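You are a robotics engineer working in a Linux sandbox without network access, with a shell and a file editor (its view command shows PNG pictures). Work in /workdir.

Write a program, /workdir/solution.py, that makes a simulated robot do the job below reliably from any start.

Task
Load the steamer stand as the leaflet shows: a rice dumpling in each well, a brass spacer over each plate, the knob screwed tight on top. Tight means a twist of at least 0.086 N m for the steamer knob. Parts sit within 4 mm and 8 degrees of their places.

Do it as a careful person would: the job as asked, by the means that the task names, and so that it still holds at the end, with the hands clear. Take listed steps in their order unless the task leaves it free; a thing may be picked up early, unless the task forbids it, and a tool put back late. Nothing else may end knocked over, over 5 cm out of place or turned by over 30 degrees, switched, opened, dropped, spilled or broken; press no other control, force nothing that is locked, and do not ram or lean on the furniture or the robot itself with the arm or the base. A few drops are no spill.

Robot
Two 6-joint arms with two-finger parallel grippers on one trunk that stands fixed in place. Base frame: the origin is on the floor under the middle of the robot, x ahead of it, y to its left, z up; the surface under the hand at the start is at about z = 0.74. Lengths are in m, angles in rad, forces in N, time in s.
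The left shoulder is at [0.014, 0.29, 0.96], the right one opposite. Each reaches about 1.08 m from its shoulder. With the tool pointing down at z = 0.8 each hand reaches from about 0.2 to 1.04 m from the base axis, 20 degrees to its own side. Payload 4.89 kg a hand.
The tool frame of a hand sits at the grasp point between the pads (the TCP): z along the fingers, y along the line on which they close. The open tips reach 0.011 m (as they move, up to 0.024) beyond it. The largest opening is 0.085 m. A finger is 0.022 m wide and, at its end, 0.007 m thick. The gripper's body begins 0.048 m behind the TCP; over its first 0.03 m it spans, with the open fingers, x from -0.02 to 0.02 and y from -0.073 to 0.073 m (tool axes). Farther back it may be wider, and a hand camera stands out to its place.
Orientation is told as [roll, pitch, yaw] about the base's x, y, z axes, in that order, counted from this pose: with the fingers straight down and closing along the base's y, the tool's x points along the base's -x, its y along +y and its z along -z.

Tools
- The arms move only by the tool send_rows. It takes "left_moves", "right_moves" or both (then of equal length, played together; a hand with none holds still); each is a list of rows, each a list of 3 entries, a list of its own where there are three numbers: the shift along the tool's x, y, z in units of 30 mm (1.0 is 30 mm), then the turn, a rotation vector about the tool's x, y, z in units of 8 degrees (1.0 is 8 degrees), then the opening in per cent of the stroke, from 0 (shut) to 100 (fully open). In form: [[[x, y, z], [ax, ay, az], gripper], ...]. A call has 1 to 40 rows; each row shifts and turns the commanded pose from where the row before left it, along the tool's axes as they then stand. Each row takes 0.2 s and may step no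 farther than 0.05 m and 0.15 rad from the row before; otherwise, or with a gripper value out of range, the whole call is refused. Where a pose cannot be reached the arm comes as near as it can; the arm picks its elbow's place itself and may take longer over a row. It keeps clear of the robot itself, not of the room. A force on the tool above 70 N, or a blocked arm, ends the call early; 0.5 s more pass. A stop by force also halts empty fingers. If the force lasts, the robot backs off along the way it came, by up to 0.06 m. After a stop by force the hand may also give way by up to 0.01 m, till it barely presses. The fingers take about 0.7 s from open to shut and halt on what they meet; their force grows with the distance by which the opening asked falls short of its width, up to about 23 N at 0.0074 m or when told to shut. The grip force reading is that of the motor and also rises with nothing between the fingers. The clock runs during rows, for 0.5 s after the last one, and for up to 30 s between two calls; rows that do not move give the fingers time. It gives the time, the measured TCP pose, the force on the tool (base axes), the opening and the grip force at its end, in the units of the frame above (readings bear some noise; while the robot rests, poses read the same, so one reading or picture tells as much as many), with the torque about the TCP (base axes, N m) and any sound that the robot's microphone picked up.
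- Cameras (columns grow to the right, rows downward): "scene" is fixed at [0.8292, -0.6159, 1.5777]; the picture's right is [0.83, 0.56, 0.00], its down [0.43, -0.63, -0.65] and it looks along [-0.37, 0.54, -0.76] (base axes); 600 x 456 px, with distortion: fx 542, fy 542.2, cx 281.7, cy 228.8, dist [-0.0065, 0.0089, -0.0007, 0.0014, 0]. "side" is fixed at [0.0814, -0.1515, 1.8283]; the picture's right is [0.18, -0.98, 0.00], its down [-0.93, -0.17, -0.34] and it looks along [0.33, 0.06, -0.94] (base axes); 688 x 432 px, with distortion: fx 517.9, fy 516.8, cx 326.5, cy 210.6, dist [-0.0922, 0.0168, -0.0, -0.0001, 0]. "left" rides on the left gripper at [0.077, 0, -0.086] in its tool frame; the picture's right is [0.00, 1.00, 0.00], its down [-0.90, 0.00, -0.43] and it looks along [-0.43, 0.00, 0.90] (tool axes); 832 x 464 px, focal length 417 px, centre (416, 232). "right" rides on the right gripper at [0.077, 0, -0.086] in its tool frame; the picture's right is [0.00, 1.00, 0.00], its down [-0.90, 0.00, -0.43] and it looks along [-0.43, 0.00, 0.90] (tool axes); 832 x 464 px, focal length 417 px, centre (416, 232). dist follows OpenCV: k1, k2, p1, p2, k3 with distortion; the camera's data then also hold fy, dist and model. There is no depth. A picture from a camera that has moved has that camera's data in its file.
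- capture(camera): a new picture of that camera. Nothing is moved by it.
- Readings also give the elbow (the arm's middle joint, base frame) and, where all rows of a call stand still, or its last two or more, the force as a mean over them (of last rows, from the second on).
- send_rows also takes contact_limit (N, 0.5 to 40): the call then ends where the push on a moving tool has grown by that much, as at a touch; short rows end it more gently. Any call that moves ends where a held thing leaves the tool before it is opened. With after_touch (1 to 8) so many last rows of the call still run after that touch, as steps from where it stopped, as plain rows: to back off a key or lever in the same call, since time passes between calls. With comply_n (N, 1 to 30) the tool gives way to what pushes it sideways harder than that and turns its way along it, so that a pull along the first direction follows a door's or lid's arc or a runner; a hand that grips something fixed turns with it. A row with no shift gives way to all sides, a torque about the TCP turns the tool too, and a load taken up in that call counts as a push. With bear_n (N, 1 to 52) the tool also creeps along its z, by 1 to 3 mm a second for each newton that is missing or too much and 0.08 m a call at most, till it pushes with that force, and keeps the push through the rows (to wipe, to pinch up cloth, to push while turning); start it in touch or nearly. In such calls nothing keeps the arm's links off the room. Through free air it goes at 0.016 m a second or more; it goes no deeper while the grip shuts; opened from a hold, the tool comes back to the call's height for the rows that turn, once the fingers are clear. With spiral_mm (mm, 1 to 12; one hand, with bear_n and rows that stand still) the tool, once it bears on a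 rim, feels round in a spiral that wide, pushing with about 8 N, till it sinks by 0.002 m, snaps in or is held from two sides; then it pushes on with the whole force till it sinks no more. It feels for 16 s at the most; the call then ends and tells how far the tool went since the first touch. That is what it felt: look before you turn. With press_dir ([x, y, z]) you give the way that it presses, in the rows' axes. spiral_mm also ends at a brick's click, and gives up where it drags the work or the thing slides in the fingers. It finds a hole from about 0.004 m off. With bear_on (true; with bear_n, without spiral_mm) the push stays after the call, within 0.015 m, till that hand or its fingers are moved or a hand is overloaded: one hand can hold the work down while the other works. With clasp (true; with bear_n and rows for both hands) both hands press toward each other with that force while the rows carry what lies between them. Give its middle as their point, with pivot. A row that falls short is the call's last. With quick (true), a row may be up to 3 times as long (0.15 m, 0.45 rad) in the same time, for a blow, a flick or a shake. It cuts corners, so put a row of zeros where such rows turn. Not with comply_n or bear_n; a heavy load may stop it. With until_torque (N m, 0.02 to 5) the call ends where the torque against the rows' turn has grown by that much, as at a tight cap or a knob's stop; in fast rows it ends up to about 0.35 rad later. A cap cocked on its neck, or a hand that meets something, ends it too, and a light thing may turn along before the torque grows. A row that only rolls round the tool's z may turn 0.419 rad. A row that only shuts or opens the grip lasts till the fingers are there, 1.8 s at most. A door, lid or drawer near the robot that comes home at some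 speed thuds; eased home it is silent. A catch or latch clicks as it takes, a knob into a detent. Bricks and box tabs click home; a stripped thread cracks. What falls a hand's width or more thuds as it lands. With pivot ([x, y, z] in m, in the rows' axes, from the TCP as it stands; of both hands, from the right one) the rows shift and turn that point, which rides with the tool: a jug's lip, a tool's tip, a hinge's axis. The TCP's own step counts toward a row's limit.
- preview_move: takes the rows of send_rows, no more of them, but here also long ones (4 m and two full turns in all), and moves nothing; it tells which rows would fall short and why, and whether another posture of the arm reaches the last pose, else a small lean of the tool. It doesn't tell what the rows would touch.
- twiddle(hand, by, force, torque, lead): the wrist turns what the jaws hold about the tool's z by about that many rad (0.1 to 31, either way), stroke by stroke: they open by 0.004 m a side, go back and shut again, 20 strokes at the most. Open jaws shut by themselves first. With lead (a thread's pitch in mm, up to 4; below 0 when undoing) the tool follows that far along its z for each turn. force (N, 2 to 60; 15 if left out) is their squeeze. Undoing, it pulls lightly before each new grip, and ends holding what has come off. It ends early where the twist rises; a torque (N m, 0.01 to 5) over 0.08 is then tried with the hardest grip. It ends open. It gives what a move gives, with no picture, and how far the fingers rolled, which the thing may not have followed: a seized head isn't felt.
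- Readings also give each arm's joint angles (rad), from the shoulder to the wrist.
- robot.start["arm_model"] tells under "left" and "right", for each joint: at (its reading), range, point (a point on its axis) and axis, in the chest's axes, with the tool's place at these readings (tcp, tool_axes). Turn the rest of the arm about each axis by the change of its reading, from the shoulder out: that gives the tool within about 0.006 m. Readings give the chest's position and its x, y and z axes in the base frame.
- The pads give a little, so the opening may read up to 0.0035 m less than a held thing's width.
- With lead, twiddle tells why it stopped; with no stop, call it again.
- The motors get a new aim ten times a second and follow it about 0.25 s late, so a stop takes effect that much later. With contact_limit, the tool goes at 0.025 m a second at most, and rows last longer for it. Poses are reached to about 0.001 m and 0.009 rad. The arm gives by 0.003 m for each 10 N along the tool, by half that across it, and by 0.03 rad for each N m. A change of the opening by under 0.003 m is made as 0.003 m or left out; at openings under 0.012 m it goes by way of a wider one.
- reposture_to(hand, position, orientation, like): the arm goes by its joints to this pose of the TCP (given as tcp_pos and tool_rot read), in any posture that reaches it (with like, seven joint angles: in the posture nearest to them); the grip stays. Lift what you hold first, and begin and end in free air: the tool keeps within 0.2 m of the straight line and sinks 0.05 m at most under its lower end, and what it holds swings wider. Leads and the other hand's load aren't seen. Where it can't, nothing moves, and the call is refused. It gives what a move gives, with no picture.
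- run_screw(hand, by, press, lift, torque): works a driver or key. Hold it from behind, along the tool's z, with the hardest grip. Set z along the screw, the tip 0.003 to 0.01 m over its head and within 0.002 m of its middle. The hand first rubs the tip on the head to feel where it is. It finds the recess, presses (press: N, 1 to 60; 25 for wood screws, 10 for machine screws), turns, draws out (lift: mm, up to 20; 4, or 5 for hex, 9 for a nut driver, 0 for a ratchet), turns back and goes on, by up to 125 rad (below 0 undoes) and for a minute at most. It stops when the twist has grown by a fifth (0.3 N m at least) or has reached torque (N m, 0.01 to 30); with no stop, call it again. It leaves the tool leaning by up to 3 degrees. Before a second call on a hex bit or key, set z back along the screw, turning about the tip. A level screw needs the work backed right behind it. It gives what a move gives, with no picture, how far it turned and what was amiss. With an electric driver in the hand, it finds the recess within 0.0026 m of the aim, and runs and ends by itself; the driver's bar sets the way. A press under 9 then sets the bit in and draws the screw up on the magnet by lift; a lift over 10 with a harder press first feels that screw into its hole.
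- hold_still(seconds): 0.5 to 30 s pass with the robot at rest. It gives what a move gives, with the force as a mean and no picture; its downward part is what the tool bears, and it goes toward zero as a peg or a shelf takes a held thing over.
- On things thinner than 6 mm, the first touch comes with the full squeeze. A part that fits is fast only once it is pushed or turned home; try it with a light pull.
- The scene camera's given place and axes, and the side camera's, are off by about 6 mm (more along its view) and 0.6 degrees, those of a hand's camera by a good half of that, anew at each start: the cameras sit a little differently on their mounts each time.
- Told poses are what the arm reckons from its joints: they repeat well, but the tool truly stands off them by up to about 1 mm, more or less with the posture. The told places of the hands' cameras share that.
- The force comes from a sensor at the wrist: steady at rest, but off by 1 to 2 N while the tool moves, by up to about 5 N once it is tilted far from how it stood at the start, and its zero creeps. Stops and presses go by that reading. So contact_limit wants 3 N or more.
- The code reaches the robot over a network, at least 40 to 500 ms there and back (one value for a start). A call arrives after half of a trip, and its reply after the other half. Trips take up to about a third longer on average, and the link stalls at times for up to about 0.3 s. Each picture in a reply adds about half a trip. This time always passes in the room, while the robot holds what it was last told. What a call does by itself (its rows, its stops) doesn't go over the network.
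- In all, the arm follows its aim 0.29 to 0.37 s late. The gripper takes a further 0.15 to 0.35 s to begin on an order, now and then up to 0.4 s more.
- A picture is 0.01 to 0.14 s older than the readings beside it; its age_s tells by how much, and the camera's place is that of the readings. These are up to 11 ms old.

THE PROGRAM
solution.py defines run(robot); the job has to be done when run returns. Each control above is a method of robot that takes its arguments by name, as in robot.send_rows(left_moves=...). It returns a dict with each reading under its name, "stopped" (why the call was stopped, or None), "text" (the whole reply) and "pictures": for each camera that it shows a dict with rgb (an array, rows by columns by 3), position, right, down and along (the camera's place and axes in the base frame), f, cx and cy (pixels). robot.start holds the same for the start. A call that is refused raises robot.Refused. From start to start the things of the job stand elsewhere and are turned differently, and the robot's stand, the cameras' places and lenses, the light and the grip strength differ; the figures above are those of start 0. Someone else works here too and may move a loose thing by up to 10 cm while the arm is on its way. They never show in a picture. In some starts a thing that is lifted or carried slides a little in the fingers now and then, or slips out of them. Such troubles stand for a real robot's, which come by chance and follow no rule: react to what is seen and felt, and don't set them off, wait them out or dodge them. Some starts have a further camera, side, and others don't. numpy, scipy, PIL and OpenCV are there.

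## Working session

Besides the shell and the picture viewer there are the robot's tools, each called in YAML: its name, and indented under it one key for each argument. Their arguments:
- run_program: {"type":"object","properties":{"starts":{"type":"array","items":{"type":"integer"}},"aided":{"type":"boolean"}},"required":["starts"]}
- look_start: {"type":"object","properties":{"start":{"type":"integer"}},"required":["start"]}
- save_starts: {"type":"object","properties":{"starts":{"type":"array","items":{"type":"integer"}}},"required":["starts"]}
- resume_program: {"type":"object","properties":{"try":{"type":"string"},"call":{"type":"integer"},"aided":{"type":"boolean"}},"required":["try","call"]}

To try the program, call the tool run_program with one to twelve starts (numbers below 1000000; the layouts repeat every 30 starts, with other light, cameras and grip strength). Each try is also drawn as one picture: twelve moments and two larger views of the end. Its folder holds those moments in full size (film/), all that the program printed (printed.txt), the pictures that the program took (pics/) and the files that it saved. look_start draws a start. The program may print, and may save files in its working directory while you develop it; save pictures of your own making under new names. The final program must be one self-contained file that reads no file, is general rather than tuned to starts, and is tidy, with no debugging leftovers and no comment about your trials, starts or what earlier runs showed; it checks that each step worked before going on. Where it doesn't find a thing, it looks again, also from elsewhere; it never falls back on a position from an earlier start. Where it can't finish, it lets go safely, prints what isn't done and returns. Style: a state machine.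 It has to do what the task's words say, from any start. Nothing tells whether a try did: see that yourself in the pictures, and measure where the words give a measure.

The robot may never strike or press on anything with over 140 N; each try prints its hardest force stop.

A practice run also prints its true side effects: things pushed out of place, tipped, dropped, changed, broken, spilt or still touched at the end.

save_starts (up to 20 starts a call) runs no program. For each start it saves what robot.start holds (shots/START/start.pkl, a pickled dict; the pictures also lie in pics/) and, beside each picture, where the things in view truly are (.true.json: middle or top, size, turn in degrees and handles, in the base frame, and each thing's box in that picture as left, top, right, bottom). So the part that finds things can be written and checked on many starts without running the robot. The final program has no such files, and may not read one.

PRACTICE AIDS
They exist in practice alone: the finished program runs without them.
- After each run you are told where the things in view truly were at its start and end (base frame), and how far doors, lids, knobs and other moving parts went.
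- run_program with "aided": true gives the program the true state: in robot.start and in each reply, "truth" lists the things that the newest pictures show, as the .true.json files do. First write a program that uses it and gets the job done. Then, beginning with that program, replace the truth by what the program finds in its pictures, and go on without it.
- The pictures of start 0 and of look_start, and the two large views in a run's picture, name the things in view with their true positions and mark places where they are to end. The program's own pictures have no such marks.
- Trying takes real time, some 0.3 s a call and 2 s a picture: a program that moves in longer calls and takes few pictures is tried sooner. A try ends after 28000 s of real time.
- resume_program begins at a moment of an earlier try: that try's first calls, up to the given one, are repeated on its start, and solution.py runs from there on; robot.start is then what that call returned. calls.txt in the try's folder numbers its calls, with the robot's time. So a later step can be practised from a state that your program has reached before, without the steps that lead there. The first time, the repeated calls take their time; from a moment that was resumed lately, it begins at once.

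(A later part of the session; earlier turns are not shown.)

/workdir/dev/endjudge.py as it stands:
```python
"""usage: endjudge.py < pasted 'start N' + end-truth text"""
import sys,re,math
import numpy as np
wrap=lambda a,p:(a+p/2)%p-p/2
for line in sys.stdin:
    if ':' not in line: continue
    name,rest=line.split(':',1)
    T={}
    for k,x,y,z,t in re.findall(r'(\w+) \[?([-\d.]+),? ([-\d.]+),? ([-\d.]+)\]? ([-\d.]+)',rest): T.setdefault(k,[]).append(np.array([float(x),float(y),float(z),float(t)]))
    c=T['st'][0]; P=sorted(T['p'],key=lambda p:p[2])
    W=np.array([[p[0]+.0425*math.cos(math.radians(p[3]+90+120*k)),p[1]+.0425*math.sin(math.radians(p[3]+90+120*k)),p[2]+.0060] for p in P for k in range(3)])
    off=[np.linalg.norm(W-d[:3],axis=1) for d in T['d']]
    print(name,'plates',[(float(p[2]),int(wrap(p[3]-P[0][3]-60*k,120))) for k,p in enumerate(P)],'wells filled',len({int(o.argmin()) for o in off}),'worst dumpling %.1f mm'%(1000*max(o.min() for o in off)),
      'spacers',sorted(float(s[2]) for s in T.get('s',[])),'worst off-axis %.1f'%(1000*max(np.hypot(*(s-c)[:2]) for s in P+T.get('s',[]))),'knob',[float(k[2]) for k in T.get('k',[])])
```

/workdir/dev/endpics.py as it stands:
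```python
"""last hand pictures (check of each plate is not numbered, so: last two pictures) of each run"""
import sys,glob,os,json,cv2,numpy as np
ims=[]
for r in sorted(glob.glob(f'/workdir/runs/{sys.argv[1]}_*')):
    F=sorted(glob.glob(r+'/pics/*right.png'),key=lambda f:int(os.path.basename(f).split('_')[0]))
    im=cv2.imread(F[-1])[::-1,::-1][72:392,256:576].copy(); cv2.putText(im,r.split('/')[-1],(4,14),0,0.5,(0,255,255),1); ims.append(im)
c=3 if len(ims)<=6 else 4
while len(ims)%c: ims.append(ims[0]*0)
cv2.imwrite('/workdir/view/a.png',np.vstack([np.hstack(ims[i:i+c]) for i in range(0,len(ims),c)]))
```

```bash
cd /workdir && cmp solution.py dev/sol_clean_046.py && echo same && python3 dev/endjudge.py <<'EOF'
445: st 0.501 -0.013 0.819 -98; p 0.5 -0.012 0.812 -179; d 0.537 -0.032 0.864 0; d 0.464 -0.034 0.772 0; d 0.537 0.009 0.818 0; s 0.501 -0.012 0.881 0; p 0.5 -0.012 0.858 -118; d 0.464 -0.034 0.864 0; d 0.463 0.009 0.818 0; d 0.538 -0.033 0.772 0; s 0.5 -0.012 0.789 0; p 0.501 -0.012 0.766 -119; d 0.5 0.031 0.864 0; d 0.501 -0.055 0.818 0; d 0.5 0.031 0.772 0; s 0.5 -0.013 0.835 0
446: st 0.377 0.044 0.819 -18; p 0.377 0.044 0.858 123; d 0.376 0.087 0.772 0; d 0.415 0.024 0.772 0; d 0.416 0.025 0.864 0; s 0.377 0.043 0.789 0; p 0.377 0.044 0.812 -177; d 0.379 0.002 0.818 0; d 0.339 0.062 0.818 0; d 0.342 0.021 0.864 0; s 0.377 0.044 0.881 0; p 0.377 0.044 0.766 -118; d 0.342 0.021 0.772 0; d 0.413 0.067 0.818 0; d 0.375 0.086 0.864 0; s 0.377 0.044 0.835 0
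447: st 0.409 -0.01 0.819 -179; p 0.409 -0.011 0.858 117; d 0.406 -0.053 0.818 0; d 0.372 -0.031 0.772 0; d 0.411 0.032 0.864 0; s 0.409 -0.01 0.789 0; p 0.409 -0.011 0.812 177; d 0.371 -0.03 0.864 0; d 0.445 -0.034 0.772 0; d 0.446 0.008 0.818 0; s 0.409 -0.01 0.881 0; p 0.409 -0.011 0.766 -122; d 0.444 -0.033 0.864 0; d 0.373 0.013 0.818 0; d 0.41 0.032 0.772 0; s 0.409 -0.01 0.835 0
448: st 0.442 0.05 0.819 -85; p 0.442 0.051 0.858 -121; d 0.479 0.029 0.772 0; d 0.405 0.031 0.772 0; d 0.479 0.072 0.818 0; s 0.442 0.051 0.881 0; p 0.442 0.051 0.812 179; d 0.443 0.094 0.772 0; d 0.406 0.073 0.818 0; d 0.442 0.008 0.818 0; s 0.442 0.05 0.835 0; p 0.442 0.051 0.766 -121; d 0.405 0.03 0.864 0; d 0.443 0.093 0.864 0; d 0.479 0.029 0.864 0; s 0.442 0.051 0.789 0
449: st 0.502 -0.048 0.819 -94; p 0.503 -0.049 0.858 118; d 0.504 -0.005 0.772 0; d 0.539 -0.071 0.772 0; d 0.464 -0.067 0.864 0; s 0.502 -0.048 0.835 0; p 0.503 -0.048 0.766 -122; d 0.501 -0.091 0.818 0; d 0.467 -0.026 0.818 0; d 0.465 -0.068 0.772 0; s 0.502 -0.048 0.789 0; p 0.502 -0.048 0.812 -62; d 0.538 -0.072 0.864 0; d 0.54 -0.029 0.818 0; d 0.504 -0.007 0.864 0; s 0.502 -0.048 0.881 0
450: st 0.451 0.024 0.819 -79; p 0.451 0.024 0.812 179; d 0.487 0.002 0.864 0; d 0.412 0.004 0.772 0; d 0.452 0.067 0.772 0; s 0.451 0.023 0.835 0; p 0.45 0.023 0.858 -121; d 0.413 0.004 0.864 0; d 0.488 0.045 0.818 0; d 0.488 0.002 0.772 0; s 0.451 0.024 0.789 0; p 0.451 0.024 0.766 -122; d 0.45 -0.018 0.818 0; d 0.415 0.046 0.818 0; d 0.452 0.066 0.864 0; s 0.451 0.023 0.881 0
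EOF
python3 dev/endpics.py 047
```

```text
same
445 plates [(0.766, 0), (0.812, 0), (0.858, 1)] wells filled 9 worst dumpling 1.6 mm spacers [0.789, 0.835, 0.881] worst off-axis 1.4 knob []
446 plates [(0.766, 0), (0.812, 1), (0.858, 1)] wells filled 9 worst dumpling 1.3 mm spacers [0.789, 0.835, 0.881] worst off-axis 1.0 knob []
447 plates [(0.766, 0), (0.812, -1), (0.858, -1)] wells filled 9 worst dumpling 1.3 mm spacers [0.789, 0.835, 0.881] worst off-axis 1.0 knob []
448 plates [(0.766, 0), (0.812, 0), (0.858, 0)] wells filled 9 worst dumpling 0.9 mm spacers [0.789, 0.835, 0.881] worst off-axis 1.0 knob []
449 plates [(0.766, 0), (0.812, 0), (0.858, 0)] wells filled 9 worst dumpling 2.4 mm spacers [0.789, 0.835, 0.881] worst off-axis 1.4 knob []
450 plates [(0.766, 0), (0.812, 1), (0.858, 1)] wells filled 9 worst dumpling 1.6 mm spacers [0.789, 0.835, 0.881] worst off-axis 1.4 knob []
```

View /workdir/view/a.png

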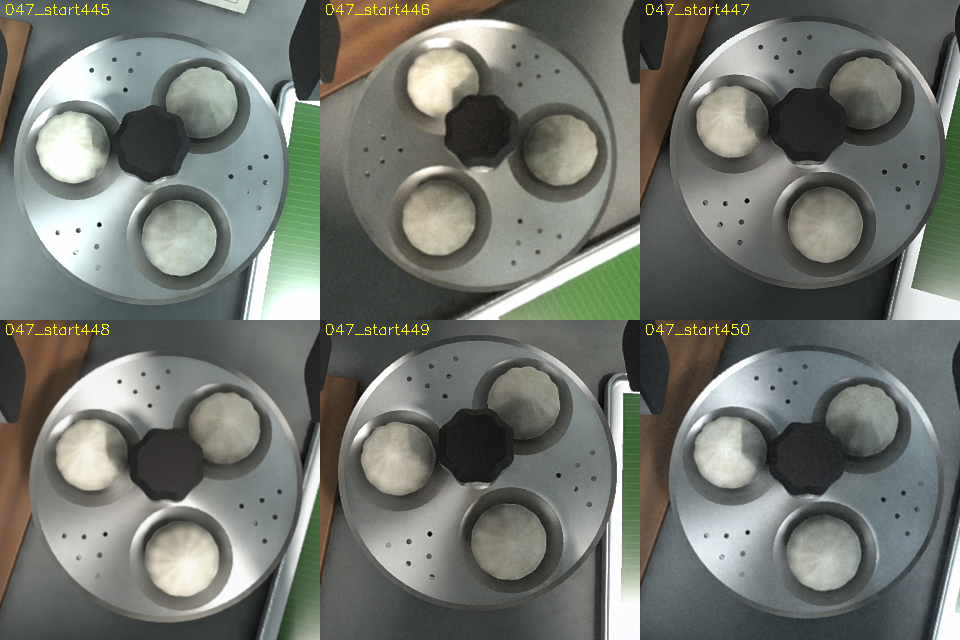

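```bash
cd /workdir && grep -n -i -E "open\(|pickle|imread|imwrite|np\.load|truth|import |debug|trial|TODO|start [0-9]" solution.py; echo ---; grep -n "FARTHEST\|draw_stand" solution.py; echo ---; awk '/def draw_stand/{f=1} f{print; n++} n>60{exit}' solution.py; echo ---; cat runs/046_start433/printed.txt
```

```text
6:import copy
7:import math
8:from dataclasses import dataclass, field, replace
9:from functools import cached_property
10:from typing import NamedTuple
12:import cv2
13:import numpy as np
14:from scipy.spatial.transform import Rotation
---
1177:FARTHEST = 0.83       # the right hand serves all wells of a stand that is no farther from its shoulder
1317:        return apart(self.scene.top.pos, self.hands["right"].base) > FARTHEST
1594:            return self.draw_stand
1631:    def draw_stand(self):
1769:            return self.draw_stand
---
    def draw_stand(self):
        """Lifts the stand a little by its rod and sets it down nearer, where the right hand reaches all its wells."""
        self.count_try("the stand is first brought nearer")
        hand, scene = self.hands["left"], self.scene
        scene.view_stack(hand)
        over_rod = at_height(scene.top.pos, ROD_TOP + 0.014)
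        grasp = Pose(over_rod, tool(hand.neutral(Pose(over_rod, tool(0)))))
        if not hand.reaches(hand.route(grasp)):
            raise Defeat("the stand is out of reach")
        hand.travel(grasp.shifted(UP * 0.025), 0.025)
        try:
            if not hand.descend(grasp, 3.5):
                hand.grip(0.0)
                hand.move(hand.pose.shifted(UP * 0.005), stride=0.002)
                hand.feel(hand.pose.shifted((-0.044, 0, 0)), 5)
                hand.feel(Pose(at_height(hand.pose.pos, over_rod[2]), hand.pose.rot), 5, 0.002)
        finally:
            hand.grip(0.025)
            hand.lift()
        scene.top = Pose(at_height(hand.pose.pos, scene.top_foot), scene.top.rot)
        view = scene.view_stack(hand)
        if scene.plates:
            scene.read_wells(view)
        return self.find_part if self.held is None else self.follow_stand

    def inspect(self):
        """Finds out how a part lies that may have fallen over."""
        scene, tumble = self.scene, TUMBLES[self.shape.name]
        part = self.part = max(self.choices, key=lambda s: s.match - 0.2 * self.misses_at(s))
        self.misses.append(part.pose.pos)
        views = scene.low_views(self.hand, part)
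        if len(views) < 2:
            raise Trouble("the part cannot be seen from the side")
        pose, match = attitude(tumble, views, at_height(middle_of(part), scene.floor_at(middle_of(part))))
        if match < 0.45:
            raise Trouble("the part is not where it was")
        self.misses.pop()
        in_well = any(apart(pose.pos, well) < 0.003 for well in scene.top.place(WELLS))
        if self.shape is DUMPLING and pose.lean < 5 and in_well:
            return self.check_wells
        if pose.lean > 20 or scene.on_stack(pose.pos):
            part.pose = pose
            return self.reposition
        part.pose = Pose(at_height(middle_of(part), scene.floor_at(pose.pos)))
        part.shape, self.choices = self.shape, [part]
        scene.upright.append(part.pose.pos)
        return self.plan

    def reposition(self):
        """Sets a part that has fallen, or stands awkwardly, on the tray, as nearly upright as the hand can turn it."""
        hand = self.hand
        self.count_try("it is first set on a free spot of the tray")
        self.misses.append(self.part.pose.pos)
        for _, grasp, release in self.rightings()[:30]:
            if hand.reaches(hand.route(grasp) + [raised(grasp), raised(release), release]):
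                hand.travel(grasp.shifted(UP * 0.045), self.grip.open_to)
                self.take(grasp, self.part.pose)
                self.misses.pop()
                self.release = release
                self.put_back()
                return self.find_part
---
plate 1: the stand is first brought nearer
plate 1: done
dumplings on plate 1: done
spacer 1: done
check of plate 1: done
plate 2: done
dumplings on plate 2: done
spacer 2: done
check of plate 2: done
plate 3: done
dumplings on plate 3: done
spacer 3: done
check of plate 3: done
knob: done
last check: done
The steamer stand is loaded; the knob was tightened with 0.17 N m.
```

View /workdir/runs/047_start448/film.png

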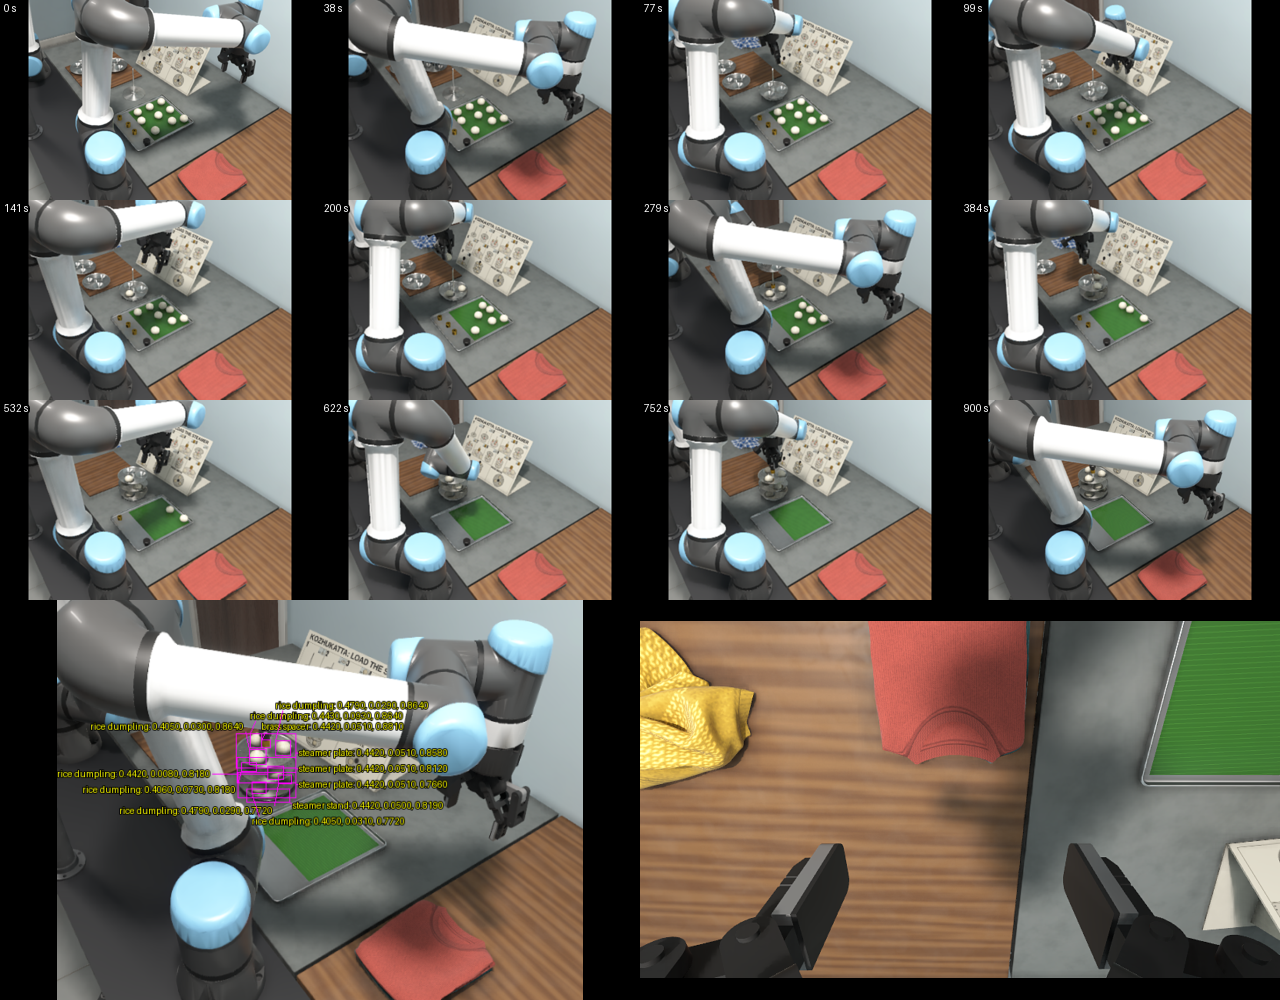

